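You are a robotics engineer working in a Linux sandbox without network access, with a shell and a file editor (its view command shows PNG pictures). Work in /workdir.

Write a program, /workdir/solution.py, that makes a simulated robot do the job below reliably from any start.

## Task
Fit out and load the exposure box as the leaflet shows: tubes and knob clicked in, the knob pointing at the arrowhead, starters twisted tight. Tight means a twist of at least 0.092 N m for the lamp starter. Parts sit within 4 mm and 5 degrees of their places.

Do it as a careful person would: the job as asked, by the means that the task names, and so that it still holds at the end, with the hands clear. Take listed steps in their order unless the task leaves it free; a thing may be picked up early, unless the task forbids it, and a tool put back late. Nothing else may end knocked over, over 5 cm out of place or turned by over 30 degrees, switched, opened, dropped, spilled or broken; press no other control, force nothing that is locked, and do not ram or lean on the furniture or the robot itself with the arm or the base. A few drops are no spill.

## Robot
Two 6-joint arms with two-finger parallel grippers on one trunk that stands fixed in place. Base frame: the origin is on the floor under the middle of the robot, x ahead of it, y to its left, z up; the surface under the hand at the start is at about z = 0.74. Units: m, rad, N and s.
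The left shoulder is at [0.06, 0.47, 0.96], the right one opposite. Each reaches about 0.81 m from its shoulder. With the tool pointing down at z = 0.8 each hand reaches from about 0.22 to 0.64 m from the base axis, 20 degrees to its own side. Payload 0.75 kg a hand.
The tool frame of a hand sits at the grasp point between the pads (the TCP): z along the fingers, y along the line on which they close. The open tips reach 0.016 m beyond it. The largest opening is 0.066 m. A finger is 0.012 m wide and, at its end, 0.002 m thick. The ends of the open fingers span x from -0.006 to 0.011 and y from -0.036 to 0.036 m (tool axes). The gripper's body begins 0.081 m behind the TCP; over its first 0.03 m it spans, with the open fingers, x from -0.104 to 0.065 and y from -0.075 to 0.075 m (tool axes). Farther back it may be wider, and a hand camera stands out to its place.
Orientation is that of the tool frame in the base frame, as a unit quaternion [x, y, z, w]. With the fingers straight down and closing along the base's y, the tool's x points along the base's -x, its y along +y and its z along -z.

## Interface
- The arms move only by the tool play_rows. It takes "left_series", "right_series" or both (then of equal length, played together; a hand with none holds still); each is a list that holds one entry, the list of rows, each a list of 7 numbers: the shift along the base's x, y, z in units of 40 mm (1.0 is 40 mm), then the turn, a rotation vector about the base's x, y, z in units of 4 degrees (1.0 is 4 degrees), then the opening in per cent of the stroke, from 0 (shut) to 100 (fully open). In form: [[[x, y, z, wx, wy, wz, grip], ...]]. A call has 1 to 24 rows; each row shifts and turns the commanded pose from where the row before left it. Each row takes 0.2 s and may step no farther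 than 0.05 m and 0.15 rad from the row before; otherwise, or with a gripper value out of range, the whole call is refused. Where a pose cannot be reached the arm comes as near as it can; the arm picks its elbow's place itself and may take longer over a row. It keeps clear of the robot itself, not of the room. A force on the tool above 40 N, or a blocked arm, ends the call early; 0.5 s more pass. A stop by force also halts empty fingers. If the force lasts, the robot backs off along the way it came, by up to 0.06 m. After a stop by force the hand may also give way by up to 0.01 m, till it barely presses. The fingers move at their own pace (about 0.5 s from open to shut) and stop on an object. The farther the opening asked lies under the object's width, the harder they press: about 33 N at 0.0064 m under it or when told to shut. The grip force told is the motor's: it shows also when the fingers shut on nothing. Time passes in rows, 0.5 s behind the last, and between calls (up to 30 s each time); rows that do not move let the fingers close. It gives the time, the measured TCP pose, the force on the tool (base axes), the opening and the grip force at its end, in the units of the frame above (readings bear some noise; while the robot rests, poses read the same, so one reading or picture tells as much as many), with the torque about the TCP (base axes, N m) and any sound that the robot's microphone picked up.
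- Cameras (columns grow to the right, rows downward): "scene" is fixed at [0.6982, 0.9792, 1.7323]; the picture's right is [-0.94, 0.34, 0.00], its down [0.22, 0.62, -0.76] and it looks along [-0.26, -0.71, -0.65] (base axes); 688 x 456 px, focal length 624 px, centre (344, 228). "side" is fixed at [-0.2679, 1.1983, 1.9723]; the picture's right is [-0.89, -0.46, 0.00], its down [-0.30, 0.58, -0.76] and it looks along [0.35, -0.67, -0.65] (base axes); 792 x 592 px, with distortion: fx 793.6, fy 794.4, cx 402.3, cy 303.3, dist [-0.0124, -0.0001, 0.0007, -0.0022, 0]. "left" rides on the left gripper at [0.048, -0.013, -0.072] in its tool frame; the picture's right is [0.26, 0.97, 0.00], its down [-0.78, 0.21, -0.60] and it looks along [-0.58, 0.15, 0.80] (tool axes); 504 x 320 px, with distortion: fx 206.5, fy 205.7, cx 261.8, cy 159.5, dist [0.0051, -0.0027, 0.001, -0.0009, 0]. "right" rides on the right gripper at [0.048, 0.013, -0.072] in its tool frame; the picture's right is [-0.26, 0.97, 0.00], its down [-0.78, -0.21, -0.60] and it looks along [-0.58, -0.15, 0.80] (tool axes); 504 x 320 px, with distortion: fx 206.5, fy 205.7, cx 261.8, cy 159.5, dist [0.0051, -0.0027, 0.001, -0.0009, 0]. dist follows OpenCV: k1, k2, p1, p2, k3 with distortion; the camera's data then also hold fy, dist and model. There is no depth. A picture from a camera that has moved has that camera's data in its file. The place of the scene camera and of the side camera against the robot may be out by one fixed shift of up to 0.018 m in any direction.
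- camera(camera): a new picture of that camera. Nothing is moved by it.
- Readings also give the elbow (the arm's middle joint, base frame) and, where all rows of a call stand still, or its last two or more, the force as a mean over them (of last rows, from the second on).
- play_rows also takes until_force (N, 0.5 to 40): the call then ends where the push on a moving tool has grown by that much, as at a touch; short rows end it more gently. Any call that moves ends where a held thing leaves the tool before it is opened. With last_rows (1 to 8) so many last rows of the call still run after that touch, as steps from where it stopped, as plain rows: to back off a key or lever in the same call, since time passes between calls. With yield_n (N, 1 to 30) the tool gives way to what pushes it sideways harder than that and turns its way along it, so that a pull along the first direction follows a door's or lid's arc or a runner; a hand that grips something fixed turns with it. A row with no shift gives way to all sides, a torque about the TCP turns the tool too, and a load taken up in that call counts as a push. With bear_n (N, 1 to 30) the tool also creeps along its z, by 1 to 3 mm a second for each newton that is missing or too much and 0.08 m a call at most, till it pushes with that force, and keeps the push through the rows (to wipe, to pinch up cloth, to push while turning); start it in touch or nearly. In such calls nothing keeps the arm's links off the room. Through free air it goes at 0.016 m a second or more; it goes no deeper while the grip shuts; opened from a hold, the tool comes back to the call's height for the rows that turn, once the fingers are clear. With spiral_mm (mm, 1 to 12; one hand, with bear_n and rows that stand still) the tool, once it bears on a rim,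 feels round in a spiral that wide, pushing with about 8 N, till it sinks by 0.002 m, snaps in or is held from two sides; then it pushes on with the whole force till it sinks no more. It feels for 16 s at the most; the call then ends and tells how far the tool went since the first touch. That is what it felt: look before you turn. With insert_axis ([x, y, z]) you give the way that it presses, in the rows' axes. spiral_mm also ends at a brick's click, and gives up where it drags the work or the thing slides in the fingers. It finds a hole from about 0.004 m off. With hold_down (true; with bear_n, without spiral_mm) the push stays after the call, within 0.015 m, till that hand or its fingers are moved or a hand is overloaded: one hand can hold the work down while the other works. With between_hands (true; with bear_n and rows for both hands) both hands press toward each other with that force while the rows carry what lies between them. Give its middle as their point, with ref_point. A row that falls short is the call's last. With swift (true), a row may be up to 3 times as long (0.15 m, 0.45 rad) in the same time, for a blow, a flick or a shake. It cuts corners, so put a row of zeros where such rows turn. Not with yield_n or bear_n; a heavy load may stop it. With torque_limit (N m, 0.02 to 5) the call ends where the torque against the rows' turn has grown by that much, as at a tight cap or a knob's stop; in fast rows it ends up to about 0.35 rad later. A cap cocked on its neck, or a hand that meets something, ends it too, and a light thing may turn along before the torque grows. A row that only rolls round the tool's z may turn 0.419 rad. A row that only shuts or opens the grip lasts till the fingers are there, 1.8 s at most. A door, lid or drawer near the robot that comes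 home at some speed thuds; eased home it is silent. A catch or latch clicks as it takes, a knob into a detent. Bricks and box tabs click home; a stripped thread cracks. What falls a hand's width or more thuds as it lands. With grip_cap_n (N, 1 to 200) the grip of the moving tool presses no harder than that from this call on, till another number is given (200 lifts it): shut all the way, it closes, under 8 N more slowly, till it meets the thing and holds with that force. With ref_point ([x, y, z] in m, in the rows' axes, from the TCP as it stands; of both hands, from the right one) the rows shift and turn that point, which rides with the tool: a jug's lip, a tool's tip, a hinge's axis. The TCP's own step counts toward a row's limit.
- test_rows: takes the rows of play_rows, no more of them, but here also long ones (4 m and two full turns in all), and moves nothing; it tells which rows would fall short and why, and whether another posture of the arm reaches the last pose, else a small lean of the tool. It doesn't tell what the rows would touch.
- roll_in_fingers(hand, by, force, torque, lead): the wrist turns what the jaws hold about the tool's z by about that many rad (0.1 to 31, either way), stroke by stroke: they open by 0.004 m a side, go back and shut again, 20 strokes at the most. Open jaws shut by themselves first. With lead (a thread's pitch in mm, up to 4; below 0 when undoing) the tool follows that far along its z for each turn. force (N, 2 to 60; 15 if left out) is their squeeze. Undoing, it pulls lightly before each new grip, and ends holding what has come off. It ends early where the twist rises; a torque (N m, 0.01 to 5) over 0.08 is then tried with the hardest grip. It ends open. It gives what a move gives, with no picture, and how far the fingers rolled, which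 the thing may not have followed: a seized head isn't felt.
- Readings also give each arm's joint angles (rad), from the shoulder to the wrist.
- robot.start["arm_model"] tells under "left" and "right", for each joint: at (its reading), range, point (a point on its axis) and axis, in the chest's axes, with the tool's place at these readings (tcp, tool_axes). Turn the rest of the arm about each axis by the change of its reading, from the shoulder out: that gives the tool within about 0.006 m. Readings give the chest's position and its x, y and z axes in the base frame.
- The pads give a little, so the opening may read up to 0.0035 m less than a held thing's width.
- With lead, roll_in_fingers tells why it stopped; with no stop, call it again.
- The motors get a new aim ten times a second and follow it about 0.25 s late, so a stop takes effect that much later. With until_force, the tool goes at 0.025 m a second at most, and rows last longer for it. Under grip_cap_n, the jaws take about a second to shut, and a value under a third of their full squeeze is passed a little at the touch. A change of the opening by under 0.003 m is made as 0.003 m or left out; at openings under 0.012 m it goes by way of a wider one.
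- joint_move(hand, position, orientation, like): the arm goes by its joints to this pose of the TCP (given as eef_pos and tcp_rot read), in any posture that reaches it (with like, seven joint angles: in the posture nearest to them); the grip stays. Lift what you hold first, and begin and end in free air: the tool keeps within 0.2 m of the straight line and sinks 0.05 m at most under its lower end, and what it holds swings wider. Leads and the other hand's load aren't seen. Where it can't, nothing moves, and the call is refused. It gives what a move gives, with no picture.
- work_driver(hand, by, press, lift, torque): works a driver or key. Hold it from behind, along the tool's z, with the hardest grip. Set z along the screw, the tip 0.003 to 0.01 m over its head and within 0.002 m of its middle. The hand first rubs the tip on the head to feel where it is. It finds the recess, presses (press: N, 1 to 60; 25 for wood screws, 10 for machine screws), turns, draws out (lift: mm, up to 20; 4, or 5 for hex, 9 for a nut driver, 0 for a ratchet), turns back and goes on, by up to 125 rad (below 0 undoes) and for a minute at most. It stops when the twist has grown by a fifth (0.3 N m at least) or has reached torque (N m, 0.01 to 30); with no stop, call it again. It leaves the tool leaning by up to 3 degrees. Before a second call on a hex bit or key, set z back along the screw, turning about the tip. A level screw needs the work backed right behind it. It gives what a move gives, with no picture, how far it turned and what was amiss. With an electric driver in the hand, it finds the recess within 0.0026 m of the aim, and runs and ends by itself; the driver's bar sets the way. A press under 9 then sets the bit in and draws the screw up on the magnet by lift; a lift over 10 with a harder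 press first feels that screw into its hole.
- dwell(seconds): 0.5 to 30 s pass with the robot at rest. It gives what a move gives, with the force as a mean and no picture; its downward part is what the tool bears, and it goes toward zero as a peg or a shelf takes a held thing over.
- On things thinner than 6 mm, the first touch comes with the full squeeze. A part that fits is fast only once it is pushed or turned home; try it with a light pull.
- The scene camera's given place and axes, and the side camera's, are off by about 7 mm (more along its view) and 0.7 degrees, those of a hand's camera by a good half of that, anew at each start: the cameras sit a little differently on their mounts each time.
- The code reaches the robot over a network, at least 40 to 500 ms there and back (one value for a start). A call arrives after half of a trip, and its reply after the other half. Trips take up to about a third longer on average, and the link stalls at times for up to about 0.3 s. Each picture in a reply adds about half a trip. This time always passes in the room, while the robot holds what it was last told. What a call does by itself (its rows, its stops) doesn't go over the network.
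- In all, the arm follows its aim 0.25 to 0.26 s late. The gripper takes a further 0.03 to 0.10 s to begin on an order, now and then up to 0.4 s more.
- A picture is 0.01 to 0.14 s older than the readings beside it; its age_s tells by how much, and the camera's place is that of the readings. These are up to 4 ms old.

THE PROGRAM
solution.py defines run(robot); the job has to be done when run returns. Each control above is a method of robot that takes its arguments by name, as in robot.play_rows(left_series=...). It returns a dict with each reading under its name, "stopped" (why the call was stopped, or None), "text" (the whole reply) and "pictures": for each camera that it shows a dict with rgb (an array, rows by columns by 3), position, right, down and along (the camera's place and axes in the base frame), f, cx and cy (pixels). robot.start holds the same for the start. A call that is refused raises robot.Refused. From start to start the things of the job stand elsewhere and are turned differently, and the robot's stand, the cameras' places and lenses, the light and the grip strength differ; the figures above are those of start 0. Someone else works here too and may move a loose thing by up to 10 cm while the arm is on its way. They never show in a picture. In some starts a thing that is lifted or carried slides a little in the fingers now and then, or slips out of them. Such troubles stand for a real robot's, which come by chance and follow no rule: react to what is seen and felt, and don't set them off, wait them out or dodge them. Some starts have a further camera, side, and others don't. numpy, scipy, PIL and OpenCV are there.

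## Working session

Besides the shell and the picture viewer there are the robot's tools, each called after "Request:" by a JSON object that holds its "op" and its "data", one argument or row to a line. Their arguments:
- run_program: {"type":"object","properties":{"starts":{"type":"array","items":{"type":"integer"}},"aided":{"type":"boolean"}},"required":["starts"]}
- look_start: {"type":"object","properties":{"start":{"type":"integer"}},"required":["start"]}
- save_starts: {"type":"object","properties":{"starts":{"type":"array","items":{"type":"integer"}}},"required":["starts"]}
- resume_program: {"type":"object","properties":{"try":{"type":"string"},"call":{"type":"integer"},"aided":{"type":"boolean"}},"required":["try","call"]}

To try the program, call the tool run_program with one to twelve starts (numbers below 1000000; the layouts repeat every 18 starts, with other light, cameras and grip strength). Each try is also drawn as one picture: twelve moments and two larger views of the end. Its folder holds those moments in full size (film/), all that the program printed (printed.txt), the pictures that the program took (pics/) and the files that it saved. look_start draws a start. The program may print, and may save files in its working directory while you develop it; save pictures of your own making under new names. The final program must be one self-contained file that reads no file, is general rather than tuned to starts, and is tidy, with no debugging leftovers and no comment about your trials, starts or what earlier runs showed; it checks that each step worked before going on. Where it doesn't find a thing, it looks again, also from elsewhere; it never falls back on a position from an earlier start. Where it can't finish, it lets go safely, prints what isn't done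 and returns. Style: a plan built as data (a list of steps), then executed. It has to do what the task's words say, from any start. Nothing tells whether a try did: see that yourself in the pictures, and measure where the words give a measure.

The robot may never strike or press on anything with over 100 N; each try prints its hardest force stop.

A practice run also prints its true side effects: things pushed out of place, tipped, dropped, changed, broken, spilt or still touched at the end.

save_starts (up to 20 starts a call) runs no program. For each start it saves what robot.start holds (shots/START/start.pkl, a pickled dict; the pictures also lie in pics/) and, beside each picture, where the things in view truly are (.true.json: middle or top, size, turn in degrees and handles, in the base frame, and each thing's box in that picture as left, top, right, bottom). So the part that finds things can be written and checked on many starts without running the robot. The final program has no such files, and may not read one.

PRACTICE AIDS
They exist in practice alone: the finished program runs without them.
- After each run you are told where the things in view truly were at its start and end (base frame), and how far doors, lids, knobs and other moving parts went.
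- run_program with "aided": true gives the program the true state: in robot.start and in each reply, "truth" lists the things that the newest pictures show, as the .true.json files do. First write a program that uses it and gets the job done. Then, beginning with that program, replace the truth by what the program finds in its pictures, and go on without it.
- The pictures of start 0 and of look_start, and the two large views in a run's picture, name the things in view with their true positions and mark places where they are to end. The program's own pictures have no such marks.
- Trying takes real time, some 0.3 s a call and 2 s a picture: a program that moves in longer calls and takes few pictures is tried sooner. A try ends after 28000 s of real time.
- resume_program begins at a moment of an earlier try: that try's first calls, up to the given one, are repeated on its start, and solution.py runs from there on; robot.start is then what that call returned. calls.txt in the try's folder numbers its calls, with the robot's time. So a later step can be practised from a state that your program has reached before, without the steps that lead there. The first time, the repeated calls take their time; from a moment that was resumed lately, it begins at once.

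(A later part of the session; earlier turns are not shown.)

```bash
cd /workdir && cat src/50_room*
```

```text
# ---------------------------------------------------------------------------------------------------------------
# What is known of the room
# ---------------------------------------------------------------------------------------------------------------


@dataclass
class Looks:
    """How a kind of thing is found: by a patch of one colour, and by the ways in which it can rest."""
    count: int
    colour: str
    patch: tuple
    areas: tuple
    reach: float
    enough: float
    rests: np.ndarray


def headings(rest, count, span=2 * np.pi):
    return turn(Z, np.arange(count) * span / count) @ rest


LOOKS = {
    'box': Looks(1, 'teal', (0, 0, 45), (8000, 90000), 70, 0.3, headings(shift(), 24)),
    'tube': Looks(3, 'lilac', (0, 0, 0), (500, 3200), 15, 0.42, headings(shift(z=9) @ LYING, 24, np.pi)),
    'starter': Looks(3, 'green', (0, 0, 9), (25, 500), 8, 0.38,
                     np.vstack([headings(shift(z=10.5) @ LYING, 16), [shift(z=18), shift(z=18) @ DOWN]])),
    'knob': Looks(1, 'black', (0, 0, 12), (350, 1600), 6, 0.46, headings(shift(), 18)),
    'glass': Looks(1, 'dark', SUN, (150, 800), 4, 0.3, headings(shift(), 120)),
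    'screen': Looks(1, 'pink', (0, 0, 3), (2500, 16000), 30, 0.3, headings(shift(), 18, np.pi)),
    'pad': Looks(1, 'brown', (0, 0, 45), (250, 2600), 15, 0.18, headings(shift(), 18, np.pi)),
    'weight': Looks(2, 'red', (0, 0, 15), (700, 3200), 9, 0.42, headings(shift(), 1)),
}
# A thing that fell may rest on any of these levels, and a weight may lean there or stand on its rim.
LEVELS = (0, 10, 22, 34, 46, 58, 70, 82, 94, 104)
TUMBLES = {'weight': np.vstack([headings(shift(z=22) @ turn(Y, tilt * DEG) @ shift(z=-10), count, span * np.pi)
                                for tilt, count, span in ((22, 8, 2), (45, 12, 2), (67, 16, 2), (90, 12, 1))])}
PARTS = [kind for kind in LOOKS if kind != 'box']
GRID = np.stack(np.meshgrid(np.arange(150, 800, 5.0), np.arange(-700, 700, 5.0), 0.0, indexing='ij'), -1)[:, :, 0]


def correlation(a, b, weights):
    a, b = (x - (x * weights).sum(-1, keepdims=True) / (weights.sum(-1, keepdims=True) + 1e-6) for x in (a, b))
    return (a * b * weights).sum(-1) / np.sqrt((a * a * weights).sum(-1) * (b * b * weights).sum(-1) + 1)


def print_match(view, poses):
    """For each pose of the glass, how well the picture has both the sun's disc and the print's strokes, up to 1."""
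    pixels = view.project(transform(poses, PRINT_POINTS))
    scale = view.focal[X] / max(place(inverse(view.pose) @ poses[0])[Z], 60)
    light, free = np.log(view.smooth.mean(2) + 0.05), sample(view.free, pixels)
    strokes = cv2.morphologyEx(light, cv2.MORPH_BLACKHAT, np.ones((int(6 * scale + 3) | 1,) * 2))
    strokes = cv2.GaussianBlur(np.minimum(strokes, 0.4), (0, 0), scale)
    in_sun = norm(PRINT_POINTS - SUN) < 1.35 * SUN_RADIUS
    disc = np.maximum(correlation(PRINT_INK, -sample(light, pixels), free * in_sun), 0)
    return disc * correlation(PRINT_INK, sample(strokes, pixels), free * ~in_sun) * np.minimum(2 * free.mean(1), 1)


def by_the_print(view, pose, axes):
    """The glass's pose, slid along two of its axes till its print matches; None if that doesn't show."""
    slides = np.zeros((15 ** 2, 3))
    for reach in 14, 1.75:
        slides[:, axes] = list(product(np.linspace(-reach, reach, 15), repeat=2))
        poses = pose @ shift(*slides.T)
        matches = print_match(view, poses)
        pose = poses[matches.argmax()]
    return pose if matches.max() > 0.3 else None


def line_angle(view, pose):
    """By how much the knob's line, which is lighter than both its flanks, is turned from the x axis of this pose."""
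    along, across = np.linspace(2.5, 12, 20), np.arange(-50, 51) / 10
    strip = np.stack(np.meshgrid(along, across, 16.8, indexing='ij'), -1).reshape(-1, 3)
    light, angle = np.log(view.smooth.mean(2) + 0.05), 0.0
    for angles in circle(60), np.zeros(1), np.zeros(1):
        profiles = sample(light, view.project(transform(pose @ turn(Z, angle + angles), strip)))
        profiles = profiles.reshape(len(angles), len(along), -1)
        slopes = profiles[..., 12:] - profiles[..., :-12]
        rising, falling = slopes[..., :-32], -slopes[..., 32:]
        best = np.minimum(rising, falling).mean(1).max(1).argmax()
        middles = across[22:-22][(rising + falling)[best].argmax(1)]
        good = np.abs(middles - np.polyval(np.polyfit(along, middles, 1), along)).argsort()[:17]
        angle += angles[best] + np.arctan(np.polyfit(along[good], middles[good], 1)[0])
    return angle


def lamp_offset(view, pose):
    """By how much the tube's lilac part is slid along the z axis of this pose."""
    eye = place(inverse(pose) @ view.pose)
    along, slides = np.arange(-300, 300) / 4, np.arange(-52, 53) / 4
    skin = turn(Z, np.arctan2(eye[Y], eye[X]) + np.linspace(-0.8, 0.8, 7))[:, None] @ shift(7.9, 0, along)
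    pixels = view.project(transform(pose, place(skin)))
    votes = ((2 * sample(view.colour('lilac'), pixels) - 1) * sample(view.free, pixels)).mean(0)
    return slides[((np.abs(along - slides[:, None]) < 58) @ votes - 0.1 * np.abs(slides)).argmax()]


def scored_fit(view, kind, pose, spread, frame=None, others=(), reaches=(6, 4, 3, 2.5)):
    """Fits a thing that is at about this pose; gives the pose, a score up to 1 and the share in sight."""
    pose, met = fit(view, SHAPES[kind], pose, spread, frame, others, reaches)
    if kind == 'glass' and (found := by_the_print(view, pose, [X, Y])) is not None:
        pose, met = fit(view, SHAPES[kind], found, spread, frame, others, reaches[-2:])
    if kind == 'knob':
        pose = pose @ turn(Z, line_angle(view, pose))
    if kind == 'tube':
        pose = pose @ shift(z=lamp_offset(view, pose))
    scores, seen = agreement(view, SHAPES[kind], pose, others=others)
    score = scores[0] / max(seen, 0.3)
    if kind == 'glass':
        score = max(score, print_match(view, pose[None])[0])
    return pose, 0.6 * score + 0.4 * met.mean(), seen


def ground(things, spots):
    """The height of the table, or of the highest of the things, at each spot."""
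    return np.max([thing.heights(spots) for thing in things], 0, initial=0)


def around(point, radius):
    return point + place(shift(*np.meshgrid(*2 * [np.linspace(-radius, radius, 55)]))).reshape(-1, 3)


def dropped(thing, others):
    """The pose in which a level thing comes to rest on the others: that with its middle as low as can be."""
    spots, middle = around(thing.middle, thing.shape.radius), shift(*thing.middle)
    spots = spots[thing.heights(spots, -1) < 1000]
    rise, x_slope, y_slope = linprog([1, 0, 0], -np.c_[np.ones(len(spots)), (spots - thing.middle)[:, :2]],
                                     thing.heights(spots, -1) - ground(others, spots),
                                     bounds=[(None, None), (-0.6, 0.6), (-0.6, 0.6)]).x
    return middle @ from_vector([0, 0, rise, y_slope, -x_slope, 0]) @ inverse(middle) @ thing.pose


def refine(view, kind, pose, others):
    """The scored fit of a thing at rest. What is near the table lies flat on it or, if a tube, on its low rest."""
    axis = pose[:3, Z]
    flat = UP * np.sign(axis[Z]) if abs(axis[Z]) > 0.7 else unit(axis * (1, 1, 0))
    level = displaced(pose, np.r_[0, 0, 0, np.cross(axis, flat)])
    bottom = transform(level, SHAPES[kind].points)[:, Z].min()
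    if kind in TUMBLES and (bottom > FLOOR_Z - 1.5 or angle_between(axis, flat) > 0.2):
        return scored_fit(view, kind, pose, (8, 8, 5, 0.12, 0.12, 0.15), others=others)
    if bottom > FLOOR_Z - 1.5:
        return scored_fit(view, kind, pose, (8, 8, 2.5, 0.04, 0.04, 0.15), others=others)
    close = norm(place(pose) - place(view.pose)) < 220
    spread = (8, 8, 3.0 if kind == 'tube' else 1.5 if close else 0.2, 0.007, 0.007, 0.15)
    return scored_fit(view, kind, shift(z=2.3 * (kind == 'tube') - bottom) @ level, spread, others=others)


def best_matches(view, kind, poses, others):
    """The few poses that agree best with the picture, after small shifts and turns."""
    shape, reach = SHAPES[kind], LOOKS[kind].reach
    matches = [best_match(view, shape, [pose], reach, 9, others) for pose in poses]
    for score, pose in sorted(matches, key=lambda match: -match[0])[:4]:
        if score > 0.05:
            for angle, share in (5 * DEG, 1 / 4), (1.5 * DEG, 1 / 12):
                turned = [displaced(pose, [0, 0, 0, 0, 0, angle * k]) for k in (0, -1, 1)]
                pose = best_match(view, shape, turned, share * reach, 7, others)[1]
            yield pose


def search(view, kind, seed, others=(), level=0.0, fallen=False):
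    """Like refine, for a thing of which only the place of its patch is known."""
    looks, pixel = LOOKS[kind], view.project([seed])

    def on_the_ray(rests):
        patches = transform(rests, [looks.patch])[:, 0]
        spots = np.array([view.on_level(pixel, level + height)[0] for height in patches[:, Z]])
        return shift(*(spots - patches).T) @ rests

    poses = on_the_ray(looks.rests)
    if kind == 'glass':
        matches = print_match(view, poses)
        poses = poses[(matches == matches.max()) & (matches > 0.4)]
    if level:
        rested = [(pose, dropped(Thing(kind, pose), others)) for pose in poses]
        poses = [rest for pose, rest in rested if abs(transform(rest - pose, [looks.patch])[0, Z]) < 7]
    if kind != 'glass':
        poses = list(best_matches(view, kind, poses, others))
    if fallen and kind in TUMBLES:
        poses += best_matches(view, kind, on_the_ray(TUMBLES[kind]), others)
    return max((refine(view, kind, pose, others) for pose in poses), key=lambda result: result[1],
               default=(np.eye(4), -1.0, 0.0))


def dark_discs(view, height):
    """The middles of what looks like the sun of the glass on that level."""
    spots = cv2.resize(GRID, None, fx=2.5, fy=2.5) + height * UP
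    local = transform(inverse(view.pose), spots)
    light = np.log(sample(view.smooth.mean(2), view.pixels(local)) + 0.05)
    disc = cv2.circle(np.ones((15, 15), np.float32), (7, 7), int(SUN_RADIUS / 2), 0, -1)
    match = np.pad(cv2.matchTemplate(light, disc, cv2.TM_CCOEFF_NORMED), 7)
    seen = (sample(view.free, view.pixels(local)) > 0.5) & (local[..., Z] > 50) & (norm(local) < 700)
    return spots[seen & (match > 0.65) & (match == cv2.dilate(match, np.ones((9, 9))))]


def patches_of(view, kind, level=0.0, known=()):
    looks = LOOKS[kind]
    height = level + transform(looks.rests[0], [looks.patch])[0, Z]
    seeds = dark_discs(view, height) if kind == 'glass' else blobs(view, looks.colour, height, looks.areas, known)
    return [seed for seed in seeds if (GRID[0, 0] < seed)[:2].all() and (seed < GRID[-1, -1] + (150, 0, 0))[:2].all()]


def doubt_of(view, thing):
    """Grows with the distance and the slant at which the thing is seen."""
    ray = place(view.pose) - thing.middle
    return norm(ray) / max(unit(ray)[Z], 0.1)


class Room:
    def __init__(self):
        self.things = [Thing('stand', np.eye(4), True)]
        self.bare, self.covered = np.zeros((2, *GRID.shape[:2]))
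        self.lost, self.misses = {}, []

    def all(self, kind):
        return [thing for thing in self.things if thing.kind == kind]

    def loose(self, kind=None):
        return [thing for thing in self.things if not thing.fitted and kind in (None, thing.kind)]

    def missing(self):
        return [kind for kind in PARTS if len(self.all(kind)) < LOOKS[kind].count]

    @property
    def box(self):
        return self.all('box')[0]

    def besides(self, *things):
        return [thing for thing in self.things if thing not in things]

    def clearance(self, points, radii=0.0, ignore=(), table=True):
        """The least room, up to 30 mm, around each set of spheres."""
        flat, radii = points.reshape(-1, 3), np.broadcast_to(radii, points.shape[:-1]).ravel()
        room = np.minimum(flat[:, Z] - radii, 30) if table else np.full(len(flat), 30.0)
        for thing in self.besides(*ignore):
            corners = transform(thing.pose, thing.shape.corners)
            near = np.flatnonzero(flat[:, Z] - radii - corners[:, Z].max() < room)
            outside = np.maximum(corners.min(0) - flat[near], flat[near] - corners.max(0)).max(1) - radii[near]
            near = near[outside < room[near]]
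            for part in np.array_split(near, len(near) // 20000 + 1) if len(near) else ():
                local = transform(inverse(thing.pose), flat[part])
                room[part] = np.minimum(room[part], thing.shape.distance(local) - radii[part])
        return room.reshape(points.shape[:-1]).min(-1)

    def note_table(self, view):
        local = transform(inverse(view.pose), GRID)
        for votes, colour in (self.bare, 'table'), (self.covered, 'wood'):
            chance = cv2.medianBlur(view.colour(colour) * view.free, 5)
            votes += (sample(chance, view.pixels(local)) > 0.5) & (local[..., Z] > 50) & (norm(local) < 600)

    def open_table(self):
        """The cells of the grid that lie well within what was seen of the table's top."""
        rim = cv2.morphologyEx((self.bare > 2 * self.covered + 1).astype(np.uint8), cv2.MORPH_CLOSE, np.ones((7, 7)))
        return cv2.erode(rim, np.ones((3, 3)), borderValue=0) > 0

    def on_open_table(self, points):
        cells = np.clip(np.rint((points - GRID[0, 0])[..., :2] / 5).astype(int), 0, np.array(self.bare.shape) - 1)
        return self.open_table()[cells[..., X], cells[..., Y]]

    def over_the_box(self, point):
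        return ground([self.box], point[None])[0] > 0

    def taken(self, point, margin):
        """Whether the point lies in a fitted thing, or within the outer measures of a loose one."""
        for thing in self.things:
            local = transform(inverse(thing.pose), [point])
            outside = np.abs(local - thing.shape.middle) - np.ptp(thing.shape.corners, axis=0) / 2
            if (thing.shape.distance(local)[0] if thing.fitted else outside.max()) < margin:
                return True
        return False

    def recheck(self, view, thing, wanted):
        """Corrects the pose of a loose thing that shows well, or forgets it if it has gone."""
        others, doubt = self.besides(thing), doubt_of(view, thing)
        if doubt > min(max(thing.doubt, 280), 700):
            return
        if agreement(view, thing.shape, thing.pose, others=others)[1] < (0.1 if wanted else 0.8):
            return
        results = [refine(view, thing.kind, pose, others)
                   for pose in (thing.pose, best_match(view, thing.shape, [thing.pose], 12, 13, others)[1])]
        if thing.fallen and thing.kind in TUMBLES:
            results += [search(view, thing.kind, seed, others, level, True) for level in LEVELS
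                        for seed in patches_of(view, thing.kind, level) if norm(seed - thing.middle) < 45]
        pose, score, _ = max(results, key=lambda result: result[1] + 0.04 * (result is results[0]))
        if score > LOOKS[thing.kind].enough:
            thing.pose, thing.doubt = pose, doubt
        else:
            self.things.remove(thing)

    def discover(self, view, kind, level, fallen):
        """Gives each unknown thing of a kind that seems to rest at about this level, with its score."""
        others = [thing for thing in self.things if thing.fitted or level]
        for seed in patches_of(view, kind, level, self.all(kind) if fallen else ()):
            local = transform(inverse(view.pose), [seed])
            if (view.hidden(local, others) | view.hidden(2 * local, self.all(kind)))[0] or self.taken(seed, 2):
                continue
            if level and ground(others, around(seed, SHAPES[kind].radius)).max() < level - 7:
                continue
            pose, score, seen = search(view, kind, seed, others, level, fallen)
            thing = Thing(kind, pose, fallen=fallen)
            thing.doubt = doubt_of(view, thing) / seen ** 2 if seen > 0.6 else np.inf
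            if score > LOOKS[kind].enough and thing.doubt < 900 and not self.taken(thing.middle, 3 if level else 7):
                yield score, thing

    def update(self, view, kinds=PARTS, wanted=None):
        self.note_table(view)
        for thing in self.loose():
            self.recheck(view, thing, thing is wanted)
        for kind in kinds:
            fallen = kind in self.lost and kind in self.missing()
            found = [result for level in (LEVELS if fallen else [0])
                     for result in self.discover(view, kind, level, fallen)]
            for _, thing in sorted(found, key=lambda result: -result[0]):
                local = transform(inverse(view.pose), [thing.middle])
                if not view.hidden(2 * local, self.all(kind))[0]:
                    self.things.append(thing)
```

```bash
cd /workdir && cat src/65_survey* src/80_handling*
```

```text
# ---------------------------------------------------------------------------------------------------------------
# Finding the things, and the arms' own errors
# ---------------------------------------------------------------------------------------------------------------

AHEAD = shift(z=60)
ARM_SPREAD = np.r_[np.array([1, 1.5, 1.5, 3, 3, 3]) * DEG, [5, 5, 8], [0.3 * DEG] * 3]
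# Looks as (x, y, distance, heading in degrees): at the table for the left arm, at the box in its own frame.
FIRST_LOOKS = [(430, 0, 430, 0), (430, 0, 430, 180), (600, 0, 430, 180), (600, 150, 430, 180), (430, 250, 430, 90),
               (430, -250, 430, 270), (650, -150, 430, 0), (300, 0, 430, 180)]
BOX_LOOKS = [(0, -20, 280, 180), (0, -90, 190, 250), (0, 60, 200, 180), (-20, -90, 160, 130), (0, 40, 170, 90),
             (0, -60, 200, 20), (20, 40, 170, -40), (0, -90, 170, -90)]
TABLE_LOOKS = [(600, 170, 300, 180), (620, 420, 300, 180), (450, 420, 300, 180), (430, 260, 330, 270),
               (280, 420, 300, 180), (260, 260, 330, 250), (250, 60, 300, 180)]


def calibrate(arms, box):
    """Solves for the joints' zeros, the shoulders' poses and the box's place from all sightings of the box."""
    tables = [[np.array(column) for column in zip(*arm.sightings)] for arm in arms]
    spread = np.r_[np.tile(ARM_SPREAD, len(arms)), 100, 100, 0.5]

    def unpack(x):
        x = x * spread
        return ([(part[:6], displaced(arm.told_base, part[6:])) for arm, part in zip(arms, x[:-3].reshape(-1, 12))],
                displaced(box.pose, np.r_[x[-3:-1], 0, 0, 0, x[-1]]))

    def residuals(x):
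        (errors, box_pose), parts = unpack(x), [x]
        for arm, (zero, base), (joints, cameras, weights) in (row for row in zip(arms, errors, tables) if row[2]):
            misses = to_vector(inverse(base @ forward(joints + zero) @ AHEAD) @ box_pose @ cameras
                               @ inverse(arm.mount) @ AHEAD)
            misses = (weights @ misses[..., None])[..., 0]
            parts.append((misses / (1 + (misses ** 2).sum(1, keepdims=True) / 25) ** 0.25).ravel())
        return np.concatenate(parts)

    errors, box.pose = unpack(least_squares(residuals, np.zeros(len(spread))).x)
    for arm, (zero, base) in zip(arms, errors):
        arm.zero, arm.base = zero, base


def sight_box(arms, arm, room, view):
    """Fits the box to a picture, if enough of it shows, and learns from that."""
    shape, pose = room.box.shape, room.box.pose
    view.pose = arm.pose(view.joints) @ arm.mount
    if agreement(view, shape, pose)[1] < (0.25 if arm.sightings else 0.5):
        return
    if len(arm.sightings) < 3:
        poses = [displaced(pose, [0, 0, 0, 0, 0, angle * DEG]) for angle in np.linspace(-15, 15, 11)]
        pose = best_match(view, shape, poses, 25 if arm.sightings else 60, 21)[1]
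    pose, met = fit(view, shape, pose, (10, 10, 15, 0.08, 0.08, 0.08), reaches=(14, 10, 6, 4, 3, 2.5))
    if met.mean() > 0.26:
        points, _, normals, _, _ = visible_edges(view, shape, pose, ())
        slopes = edge_slopes(view, transform(pose, points), normals, view.pose @ inverse(arm.mount) @ AHEAD)
        doubt = inverse(slopes.T @ slopes / 12 + 1e-4 * np.eye(6)) + np.diag(np.repeat([0.4, 0.15 * DEG], 3) ** 2)
        arm.sightings.append((view.joints, inverse(pose) @ view.pose, np.linalg.cholesky(inverse(doubt)).T))
        calibrate(arms, room.box)


def find_box(view):
    for seed in patches_of(view, 'box'):
        pose, score, seen = search(view, 'box', seed)
        if score > LOOKS['box'].enough and seen > 0.6:
            return shift(*place(pose)[:2]) @ turn(Z, np.arctan2(pose[Y, X], pose[X, X]))
    return None


def find_leaflet(views, box):
    """The leaflet leans back behind the box; its foot and sides are sought as borders between paper and table."""
    inner = np.array([(0, y, 12) for y in range(-195, 196, 15)]
                     + [(0, y, z) for y in (-198, 198) for z in range(20, 130, 12)], float)
    outer = inner + np.where(inner[:, 2:] == 12, (10, 0, -22), np.sign(inner) * (0, 24, 0))
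    best, spans = (0.0, box.pose @ shift(x=280)), np.array([200, 240, 0.6])
    for count in 25, 9, 9:
        x, y, angle = (np.linspace(-span, span, count) for span in spans)
        poses = combine(best[1] @ shift(*np.meshgrid(x, y)), turn(Z, angle[::1 + count // 20]))
        inside, outside = (transform(poses @ turn(Y, 36 * DEG), points) for points in (inner, outer))
        score = sum((sample(view.colour('paper') * view.free, view.project(inside))
                     * sample(view.colour('table') * view.free, view.project(outside))).mean(1) for view in views)
        best, spans = (score.max(), poses[score.argmax()]), spans * 3 / count
    return best[1] @ turn(Y, 36 * DEG) if best[0] > 0.6 else None


def survey(arms, room):
    """Finds the box and the leaflet from high up, then lets each arm look at the box and over its side."""
    first, views = arms[-1], []
    for arm in arms:
        arm.drive(rows_through([arm.joints, raised(arm, arm.joints, 300), raised(arm, PARKED, 300)], 38))
    for x, y, distance, heading in FIRST_LOOKS:
        if view := look(first, room, (x, y, 0), distance, heading * DEG, floor=285):
            views.append((first, view))
            if not room.all('box') and (pose := find_box(view)) is not None:
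                room.things.append(Thing('box', pose, True))
            if room.all('box'):
                sight_box(arms, first, room, view)
        if len(first.sightings) >= 2 and len(views) >= 3:
            if (pose := find_leaflet(reposed(views), room.box)) is not None:
                room.things.append(Thing('leaflet', pose, True))
                break
    if not first.sightings:
        raise Failure('the box was not found')
    for arm in arms[::-1]:
        for number, (x, y, distance, heading) in enumerate(BOX_LOOKS * 2):
            if number >= len(BOX_LOOKS) and len(arm.sightings) >= 6:
                break
            point = transform(room.box.pose, [(x, y, 30)])[0]
            distance, floor = (distance, 90) if arm.sightings else (300, 170)
            if view := look(arm, room, point, distance, -heading * DEG * arm.outward, 0.4, floor):
                views.append((arm, view))
                sight_box(arms, arm, room, view)
        for x, y, distance, heading in TABLE_LOOKS:
            if view := look(arm, room, (x, y * arm.outward, 0), distance, heading * DEG * arm.outward, floor=120):
                views.append((arm, view))
                sight_box(arms, arm, room, view)
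        travel(arm, room, PARKED)
    if (pose := find_leaflet(reposed(views), room.box)) is not None:
        room.things = room.besides(*room.all('leaflet')) + [Thing('leaflet', pose, True)]
    for view in reposed(views)[::-1]:
        room.update(view)
    if room.missing():
        look_for(arms, room, lambda: not room.missing(), room.missing())


def look_for(arms, room, found, kinds, near=None):
    """Looks over the table from more places, first around a point, until the things are found."""
    spots = np.array([(x, y, 0) for x in (290, 450, 610) for y in (-520, -370, -220, -70, 70, 220, 370, 520)], float)
    if near is None:
        near = np.mean([thing.middle for thing in room.loose()] + [place(room.box.pose)], 0)
    spots = [near * (1, 1, 0)] * 2 + sorted(spots, key=lambda spot: norm(spot - near)) * 2
    for number, spot in enumerate(spots):
        arm = handiest(arms, room, spot)
        if view := look(arm, room, spot, 270, np.pi + (number % 2 + number // 26) * 1.6 * arm.outward, floor=110):
            room.update(view, kinds)
        if found():
            return True
    return False


def follow_box(room, view):
    """Finds how the box has been shifted, if at all, and lets the parts that are fitted in it go along."""
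    box, fits = room.box, []
    parts = [thing for thing in room.things if thing.fitted and thing.kind in PARTS]
    for reach in 0, 25, 110:
        poses = [displaced(box.pose, [0, 0, 0, 0, 0, angle]) for angle in np.linspace(-reach, reach, 13) / 200]
        pose = best_match(view, box.shape, poses, reach, 25)[1] if reach else box.pose
        others = [Thing(part.kind, pose @ inverse(box.pose) @ part.pose) for part in parts]
        fits.append(fit(view, box.shape, pose, (10, 10, 1, 0.003, 0.003, 0.08), None, others, (14, 10, 6, 4, 3, 2.5)))
    pose, met = max(fits, key=lambda result: result[1].sum())
    change = difference(pose, box.pose) * (1, 1, 0, 0, 0, 1)
    shifted = met.mean() > 0.2 and norm(change * (1, 1, 0, 0, 0, 150)) > 1.5
    motion = displaced(box.pose, shifted * change) @ inverse(box.pose)
    for thing in box, *parts:
        thing.pose = motion @ thing.pose
    return motion


def take_stock(arms, room, kind, goal):
    """Looks again at the box, where a part that was lost may have fallen into its place, and where it was last."""
    if view := look(handiest(arms, room, room.box.middle), room, room.box.middle, 300, floor=110):
        fallen = Thing(kind, follow_box(room, view) @ goal)
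        if kind in room.missing():
            room.things.append(fallen)
        room.update(view, [kind], fallen)
    if (spot := room.lost.get(kind)) is not None:
        if view := look(handiest(arms, room, spot), room, spot, 230, floor=110):
            room.update(view, [kind])


def reposed(views):
    """The pictures, with their cameras' poses by what is now known of the arms."""
    for arm, view in views:
        view.pose = arm.pose(view.joints) @ arm.mount
    return [view for _, view in views]
# ---------------------------------------------------------------------------------------------------------------
# Taking, carrying and leaving things
# ---------------------------------------------------------------------------------------------------------------

HOVER = 50.0
BETWEEN_PADS = shift(PAD_MIDDLE, 0, 9)


def carried(arm):
    """The held thing as it stands in the room."""
    return Thing(arm.held.kind, arm.pose() @ arm.held.pose)


def fit_between_pads(view, thing, pads):
    """The pose of a held thing, which may have slid or swung between the pads."""
    shape = LANDMARKS.get(thing.kind, thing.shape)
    if thing.kind == 'glass' and (pose := by_the_print(view, thing.pose, [Y, Z])) is not None:
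        return fit(view, shape, pose, (1.5, 0.3, 2, 0.025, 0.02, 0.005), pads, (), (4, 3, 2.5))[0]
    lever = norm(thing.middle - place(pads)) + thing.shape.radius
    swings = pads @ turn(Y, np.array([-2, -1, 1, 2]) * min(5 / lever, 0.12)) @ inverse(pads)
    starts = np.vstack([shift(z=[0, -3, -6, -9]), shift(*np.outer(pads[:3, X], [-5, 5])), swings]) @ thing.pose
    fits = [fit(view, shape, pose, (2.5, 0.3, 1, 0.008, 2 / lever, 0.01), pads, (), (10, 6, 4, 3, 2.5))
            for pose in starts]
    merits = np.array([(met - 0.15).sum() * max(0.1, 0.5 + agreement(view, shape, pose)[0][0]) for pose, met in fits])
    pose = fits[merits.argmax() if merits.max() > 1.3 * merits[0] + 3 else 0][0]
    return pose @ turn(Z, line_angle(view, pose)) if thing.kind == 'knob' else pose


def look_in_hand(arm):
    """Takes a picture and finds in it how the thing lies between the fingers."""
    if not has_hold(arm):
        raise Setback(f'the {arm.held.kind} is not between the fingers')
    view = arm.view()
    arm.held.pose = inverse(arm.pose()) @ fit_between_pads(view, carried(arm), arm.pose() @ BETWEEN_PADS)
    return view


def resists_pull(arm):
    """Tries with a light pull whether what the fingers grip is fast, and gives way again if it is."""
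    start = arm.pose()
    arm.glide(lifted(start, 9), 5, touching=True)
    fast = arm.pose()[Z, 3] < start[Z, 3] + 3.5
    if fast:
        arm.glide(start, touching=True)
    return fast


def let_go(arm, room, spare):
    """Opens the fingers and draws them up; gives the thing."""
    thing = carried(arm)
    arm.grip(arm.grasp.width + spare)
    arm.held = None
    room.things.append(thing)
    arm.glide(lifted(arm.pose(), HOVER))
    return thing


def lift_out(arm, room):
    """Lifts the held thing, unless it is fast in the box; tells whether it came.

    On the table, what is heavy and far out is drawn in too.
    """
    thing, tool = carried(arm), arm.pose()
    in_the_box = room.over_the_box(thing.middle)
    arm.fast = in_the_box and thing.kind in ('tube', 'starter', 'knob') and resists_pull(arm)
    if not arm.fast:
        inward = 0 if in_the_box else max(arm.overload(tool, thing.kind, thing.middle) + 15, 0)
        arm.glide(shift(*inward * unit(place(arm.base)[:2] - place(tool)[:2]), 25) @ tool)
    return not arm.fast


def close_on(arm, room, thing, tool):
    """Comes down around the thing and grips it."""
    room.misses.append(tool)
    arm.glide(lifted(tool, 24))
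    arm.settle(lifted(tool, 24), tolerance=1.3)
    if arm.glide(tool, 8, touching=True)['stopped'] or arm.pose()[Z, 3] > tool[Z, 3] + 5:
        raise Setback(f'the fingers met something at the {thing.kind}')
    arm.grip(0)
    room.things.remove(thing)
    if not has_hold(arm):
        raise Setback(f'the fingers did not shut on the {thing.kind}')
    miss = to_vector(inverse(arm.pose()) @ tool) * (1, 0, 1, 0, 1, 0)
    arm.held, arm.clicked = Thing(thing.kind, from_vector(miss) @ inverse(arm.grasp.pose)), False
    room.misses.pop()
    arm.source = tool @ inverse(arm.grasp.pose)


def set_down(arm, room, pose):
    """Leaves the held thing at this pose, on a level."""
    travel(arm, room, arm.solve(lifted(pose @ inverse(arm.held.pose), 30)))
    look_in_hand(arm)
    tool = pose @ inverse(arm.held.pose)
    arm.glide(lifted(tool, 8))
    arm.glide(lifted(tool, -2), 4, touching=True)
    arm.relax()
    thing = let_go(arm, room, arm.grasp.opening - arm.grasp.width)
    thing.pose = shift(*(place(thing.pose) - place(pose))[:2]) @ pose
    room.lost[thing.kind] = thing.middle
    return thing


def put_aside(arms, arm, room):
    """Sets the held thing down where it was taken or, if that was in the box, on the table if there is room."""
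    thing, pose = carried(arm), arm.source
    if room.over_the_box(place(pose)) and len(places := resting_places(arms, room, thing, pose)):
        costs, tools = grasp_costs(arm, room, thing, places, arm.grasp, arm.grasp.opening)
        if np.isfinite(costs.min()):
            pose = tools[costs.argmin()] @ inverse(arm.grasp.pose)
    set_down(arm, room, pose)


def choose(arms, room, kind, goal, begun):
    """A loose thing of the kind and its next leg: the one that is under way, else the nearest that can be taken."""
    if not room.loose(kind) and not look_for(arms, room, lambda: room.loose(kind), [kind], room.lost.get(kind)):
        raise Failure(f'no {kind} was found')
    for thing in sorted(room.loose(kind), key=lambda thing: norm(thing.middle - begun)):
        room.lost[kind] = thing.middle
        if leg := next_leg(arms, room, thing, goal):
            return thing, leg
    raise Setback(f'no grasp takes a {kind} to its place')


def fetch(arms, room, kind, goal):
    """Ends with a thing of the kind in a hand that can take it to the goal; gives that arm and the goal as gripped."""
    begun = place(goal)
    for _ in range(10):
        thing, leg = choose(arms, room, kind, goal, begun)
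        arm, planned, begun = leg.arm, thing.pose, thing.middle
        make_way(arms, room, arm)
        arm.grasp, arm.opening = leg.grasp, leg.grasp.opening
        travel(arm, room, arm.solve(lifted(leg.tool, HOVER)))
        room.update(arm.view(), [kind], thing)
        tool = thing.pose @ inverse(planned) @ leg.tool
        change = difference(tool, leg.tool)
        if thing not in room.things or norm(change[:3]) > 8 or norm(change[3:]) > 0.15:
            continue
        close_on(arm, room, thing, tool)
        if not lift_out(arm, room) and norm(difference(leg.end, arm.source) * np.repeat([1, 15], 3)) > 9:
            raise Setback(f'the {kind} is stuck')
        if leg.last:
            return arm, leg.end
        begun = set_down(arm, room, leg.end).middle
    raise Setback(f'the {kind} could not be brought')
```

```bash
cd /workdir && cat src/85_fitting* src/88_plan* src/90_main*
```

```text
# ---------------------------------------------------------------------------------------------------------------
# Putting the parts in their places
# ---------------------------------------------------------------------------------------------------------------

TIGHT_READING = 0.16
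RUB_REACH, RUB_PUSH = 2.0, 2.0
# Offsets from the aim at which a part is tried, one after the other, till it slips into its guide.
FEELING = [(radius * np.cos(2.4 * k), radius * np.sin(2.4 * k)) for k, radius in enumerate(np.linspace(0, 2.2, 18))]


@dataclass
class Step:
    """A part goes to a pose in the frame of its base.

    It meets its guide at the entry height above that pose and slides down to the rest height; finish does the rest.
    """
    name: str
    kind: str
    base: str
    pose: np.ndarray
    entry: float
    rest: float
    finish: object

    @property
    def fastened(self):
        return self.finish in (click_in, twist_tight)


def base_of(room, step):
    return next(thing for thing in room.all(step.base) if thing.fitted)


def goal_of(room, step):
    return base_of(room, step).pose @ step.pose


def as_seen(view, room, arm, base):
    """How the picture has the base moved from where it is known: that is what is left of the arm's errors."""
    others = room.besides(base) + ([carried(arm)] if arm.held else [])
    spread = (2, 2, 1.5, 0.005, 0.005, 0.008 if base is room.box else 0.02)
    return fit(view, base.shape, base.pose, spread, view.pose, others, (7, 4, 3, 2.5))[0] @ inverse(base.pose)


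def above(arm, goal):
    return carried(arm).pose[Z, 3] - goal[Z, 3]


def sinks_in(arm, step, aim, tool):
    """Lowers the held part by stages for as long as it follows; tells whether it got well into its guide."""
    halfway = (step.entry + step.rest) / 2
    for height in np.unique(np.maximum(step.entry - np.array([5, 12, np.inf]), step.rest - 1.5))[::-1]:
        arm.glide(lifted(tool, height), 4, touching=True)
        if above(arm, aim) > max(height + 2.5, halfway):
            arm.glide(arm.pose(), push=-9 * UP)
        if above(arm, aim) > height + 2.5:
            break
    return above(arm, aim) < halfway


def lower_into(arm, room, step, goal):
    """Brings the held part down into its guide, feeling around for it; gives the goal as the arm has it."""
    lowest = shift(z=arm.held.shape.corners[0, Z]) if step.kind != 'tube' else shift()
    travel(arm, room, arm.solve(lifted(goal @ inverse(arm.held.pose), step.entry + 22)))
    for x, y in FEELING:
        arm.glide(lifted(goal @ inverse(arm.held.pose), step.entry + 6))
        aim = as_seen(look_in_hand(arm), room, arm, base_of(room, step)) @ goal
        tool = shift(x, y) @ aim @ inverse(arm.held.pose)
        centres, radii = hand_spheres(arm.gap)
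        if joint_margin(arm.solve(tool)) < -0.1 or room.clearance(transform(tool, centres), radii) < -3:
            raise Setback(f'the hand cannot take the {step.kind} to its place as it lies in the fingers')
        arm.settle(lifted(tool, step.entry + 5), place(arm.held.pose @ lowest))
        if step.finish is rub_in or sinks_in(arm, step, aim, tool):
            return aim
    raise Setback(f'the {step.kind} did not go into its place')


def lay_in(arm, room, aim):
    """Lets go of a part that its guide holds in place."""
    arm.relax()
    return let_go(arm, room, 8), True


def centre_in(arm, room, aim):
    """Eases a part that has play in its seat off the bottom, centres it and lets go."""
    arm.glide(lifted(arm.pose(), 2), touching=True)
    arm.settle(lifted(aim, above(arm, aim)) @ inverse(arm.held.pose), place(arm.held.pose), 0.7)
    return let_go(arm, room, 8), True


def rub_in(arm, room, aim):
    """Lowers a part into a seat too shallow to be felt and moves it around, so that it drops off the rim."""
    tool = lifted(aim, -1) @ inverse(arm.held.pose)
    arm.glide(tool, 4, touching=True)
    for way in np.array([(1, 1, 0), (-1, -1, 0), (1, -1, 0), (-1, 1, 0)]) @ aim[:3, :3].T:
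        arm.glide(shift(*RUB_REACH * way) @ tool, 2, push=RUB_PUSH * way)
    arm.glide(tool, 2, touching=True)
    return lay_in(arm, room, aim)


def push_till_click(arm, tool):
    for force in 14, 21, 26, 30:
        halfway = shift(*(place(arm.pose()) - place(tool))[:2] / 2) @ tool
        if arm.clicked or arm.glide(halfway, 3, push=-force * UP)['stopped']:
            break
    arm.relax()


def click_in(arm, room, aim):
    """Pushes the part home while it is held, and with the fingertips if it slides in them."""
    push_till_click(arm, aim @ inverse(arm.held.pose))
    thing = let_go(arm, room, 7)
    if not arm.fast:
        tips = np.array([PAD_MIDDLE, 0, 16])
        top = place(aim) * (1, 1, 0) + UP * transform(aim, thing.shape.points)[:, Z].max()
        tool = shift(*top - place(arm.pose() @ shift(*tips))) @ arm.pose()
        arm.grip(7 if thing.kind == 'tube' else 12)
        arm.settle(lifted(tool, 10), tips)
        arm.glide(lifted(tool, 2), 4, touching=True)
        push_till_click(arm, tool)
        arm.glide(lifted(arm.pose(), HOVER))
    return thing, arm.fast


def twisting_stroke(arm, room, thing):
    """The longest run of tool poses, 4 degrees apart, that turn a starter clockwise with a fairly upright tool."""
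    tools = thing.pose @ turn(Z, -circle(90)) @ np.array([[grasp.pose] for grasp in GRASPS['starter'][:len(TILTS)]])
    joints = arm.solve(tools)
    centres, radii = hand_spheres(30)
    usable = (joint_margin(joints) > 0.02) & (room.clearance(transform(tools, centres), radii, [thing]) > 1)
    usable &= np.abs(joints - np.roll(joints, -1, 1)).max(-1) < 0.3
    runs = np.cumprod([np.roll(usable, -k, 1) for k in range(36)], 0).sum(0)
    merit = runs - 0.45 * np.abs(TILTS)[:, None] - 0.5 * norm(joints - arm.joints) - 100 * (runs < 4)
    tilt, first = np.unravel_index(merit.argmax(), merit.shape)
    return np.roll(tools[tilt], -first, 0)[:runs[tilt, first] + 1]


def twist_tight(arm, room, aim):
    """Turns the starter, stroke by stroke, well beyond its quarter turn, till the fingers slip on it at its stop.

    The stop shows in the twist at the wrist or, failing that, in that the starter resists a pull.
    """
    arm.relax()
    thing = let_go(arm, room, 12)
    thing.pose, degrees, signs = aim, 0, 0
    stroke = twisting_stroke(arm, room, thing)
    while degrees < 260 and signs < 2 and len(stroke) > 3:
        travel(arm, room, arm.solve(lifted(stroke[0], 30)))
        tools = as_seen(arm.view(), room, arm, room.box) @ stroke
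        arm.settle(lifted(tools[0], 22), place(BETWEEN_PADS), 1.0)
        arm.glide(tools[0], 8, touching=True)
        arm.grip(0)
        if not has_hold(arm):
            raise Setback('the starter is not in its socket')
        tools = tools[1:]
        while len(tools) and signs < 2:
            part, tools = np.split(tools, [max(3, (124 - degrees) // 4)])
            arm.drive(arm.solve(part[::-2][::-1]), push=-5 * UP)
            degrees += 4 * len(part)
            twist = abs(arm.torque @ arm.pose()[:3, Z])
            signs += degrees >= 124 and (twist > TIGHT_READING or degrees > 200 and resists_pull(arm))
        arm.grip(33)
        arm.glide(lifted(arm.pose(), 30))
    arm.glide(lifted(arm.pose(), 20))
    return thing, signs >= 2


def misfit(arm, room, step, thing, goal, view):
    """The shift and turn by which the picture has a part off its place."""
    moved, others = as_seen(view, room, arm, base_of(room, step)), room.besides(thing)
    results = [scored_fit(view, thing.kind, pose, (3, 3, 2, 0.02, 0.02, 0.08), None, others, (9, 6, 4, 3, 2.5))
               for pose in (moved @ goal, thing.pose)]
    pose, score, _ = max(results, key=lambda result: result[1])
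    if score < 0.5 * LOOKS[thing.kind].enough:
        raise Setback(f'the {thing.kind} does not show in its place')
    thing.pose = inverse(moved) @ pose
    return difference(thing.pose, goal)


def over_the_well(room, pose):
    """The pose, at its own height, centred on the box's well and squared with it."""
    well = room.box.pose @ shift(y=WELL_Y)
    offset = to_vector(inverse(well) @ pose)
    return well @ shift(z=offset[Z]) @ turn(Z, np.pi * np.rint(offset[5] / np.pi))


def carry_out(arms, room, step, leeway):
    """Fetches a part, puts it in and checks it. The leeway, from 0 to 1, eases the check toward the task's limits."""
    arm, goal = fetch(arms, room, step.kind, goal_of(room, step))
    drift = np.eye(4) if arm.fast else lower_into(arm, room, step, goal) @ inverse(goal)
    if step.finish is centre_in:
        goal = over_the_well(room, goal)
    thing, done = step.finish(arm, room, drift @ goal)
    room.lost[step.kind] = thing.middle
    view = (leeway or not step.fastened) and look(arm, room, thing.middle, 140 if step.fastened else 210)
    error = misfit(arm, room, step, thing, goal, view or arm.view())
    if not done:
        raise Setback(f'the {step.kind} is not fast')
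    if step.fastened:
        limits = np.array([6, 6, 15 * DEG, 4.5 * DEG if step.kind == 'knob' else np.inf])
    else:
        limits = np.array([max(2.2 + 1.5 * leeway, 3 * (step.kind == 'glass')), 4, 3.5 * DEG, (2.5 + 2 * leeway) * DEG])
    if (np.abs([norm(error[:2]), error[2], norm(error[3:5]), error[5]]) > limits).any():
        raise Setback(f'the {step.kind} is {norm(error[:3]):.1f} mm and {norm(error[3:]) / DEG:.1f} degrees off')
    thing.pose, thing.fitted = goal if step.fastened else displaced(goal, error * (1, 1, 0, 0, 0, 1)), True


def clear_hands(arms, room):
    """Leaves the hands empty and clear; what is still held goes back to the table."""
    for arm in arms:
        if arm.held and has_hold(arm) and lift_out(arm, room):
            put_aside(arms, arm, room)
        elif not is_parked(arm):
            if arm.held:
                room.lost[arm.held.kind], arm.held = carried(arm).middle, None
            arm.grip(max(arm.gap + 10, 30))
            arm.glide(lifted(arm.pose(), 40))
# ---------------------------------------------------------------------------------------------------------------
# The plan, in the leaflet's order
# ---------------------------------------------------------------------------------------------------------------

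ATTEMPTS = 7
PLAN = [
    *(Step(f'tube {number}', 'tube', 'box', shift(x, WELL_Y, 22) @ turn(Z, np.pi / 2) @ LYING, 17, 1.5, click_in)
      for number, x in enumerate(CLIP_XS[::-1], 1)),
    *(Step(f'starter {number}', 'starter', 'box', shift(x, SOCKET_Y, 40.5), 12, 0.5, twist_tight)
      for number, x in enumerate(SOCKET_XS[::-1], 1)),
    Step('knob', 'knob', 'box', shift(*SHAFT, 34.8), 10, 1.5, click_in),
    Step('glass', 'glass', 'box', shift(0, WELL_Y, LEDGE_Z), 5.5, 0, rub_in),
    Step('screen', 'screen', 'box', shift(0, WELL_Y, LEDGE_Z + PANE_Z), 13, 0, centre_in),
    Step('pad', 'pad', 'screen', shift(z=2), 26, 0, centre_in),
    *(Step(f'weight {number}', 'weight', 'pad', shift(0, y, 21), 29, 0, lay_in)
      for number, y in enumerate((PIN_Y, -PIN_Y), 1)),
]
def persist(arms, room, step):
    """Carries out a step, starting over after each setback."""
    for attempt in range(ATTEMPTS):
        try:
            if attempt:
                clear_hands(arms, room)
                take_stock(arms, room, step.kind, goal_of(room, step))
            return carry_out(arms, room, step, min(attempt / 4, 1))
        except Setback as setback:
            print(f'{step.name}, attempt {attempt + 1}: {setback}')
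    raise Failure(f'gave up on {step.name}')


def run(robot):
    arms, room, waiting = [Arm(robot, 'left'), Arm(robot, 'right')], Room(), list(PLAN)
    try:
        survey(arms, room)
        while waiting:
            persist(arms, room, waiting[0])
            print(f'{waiting.pop(0).name}: done')
    except Exception as trouble:
        print(f'Stopped: {trouble}. Not done: {", ".join(step.name for step in waiting)}.')
    try:
        clear_hands(arms, room)
        make_way(arms, room)
    except Exception as trouble:
        print(f'The arms are not parked: {trouble}.')
```

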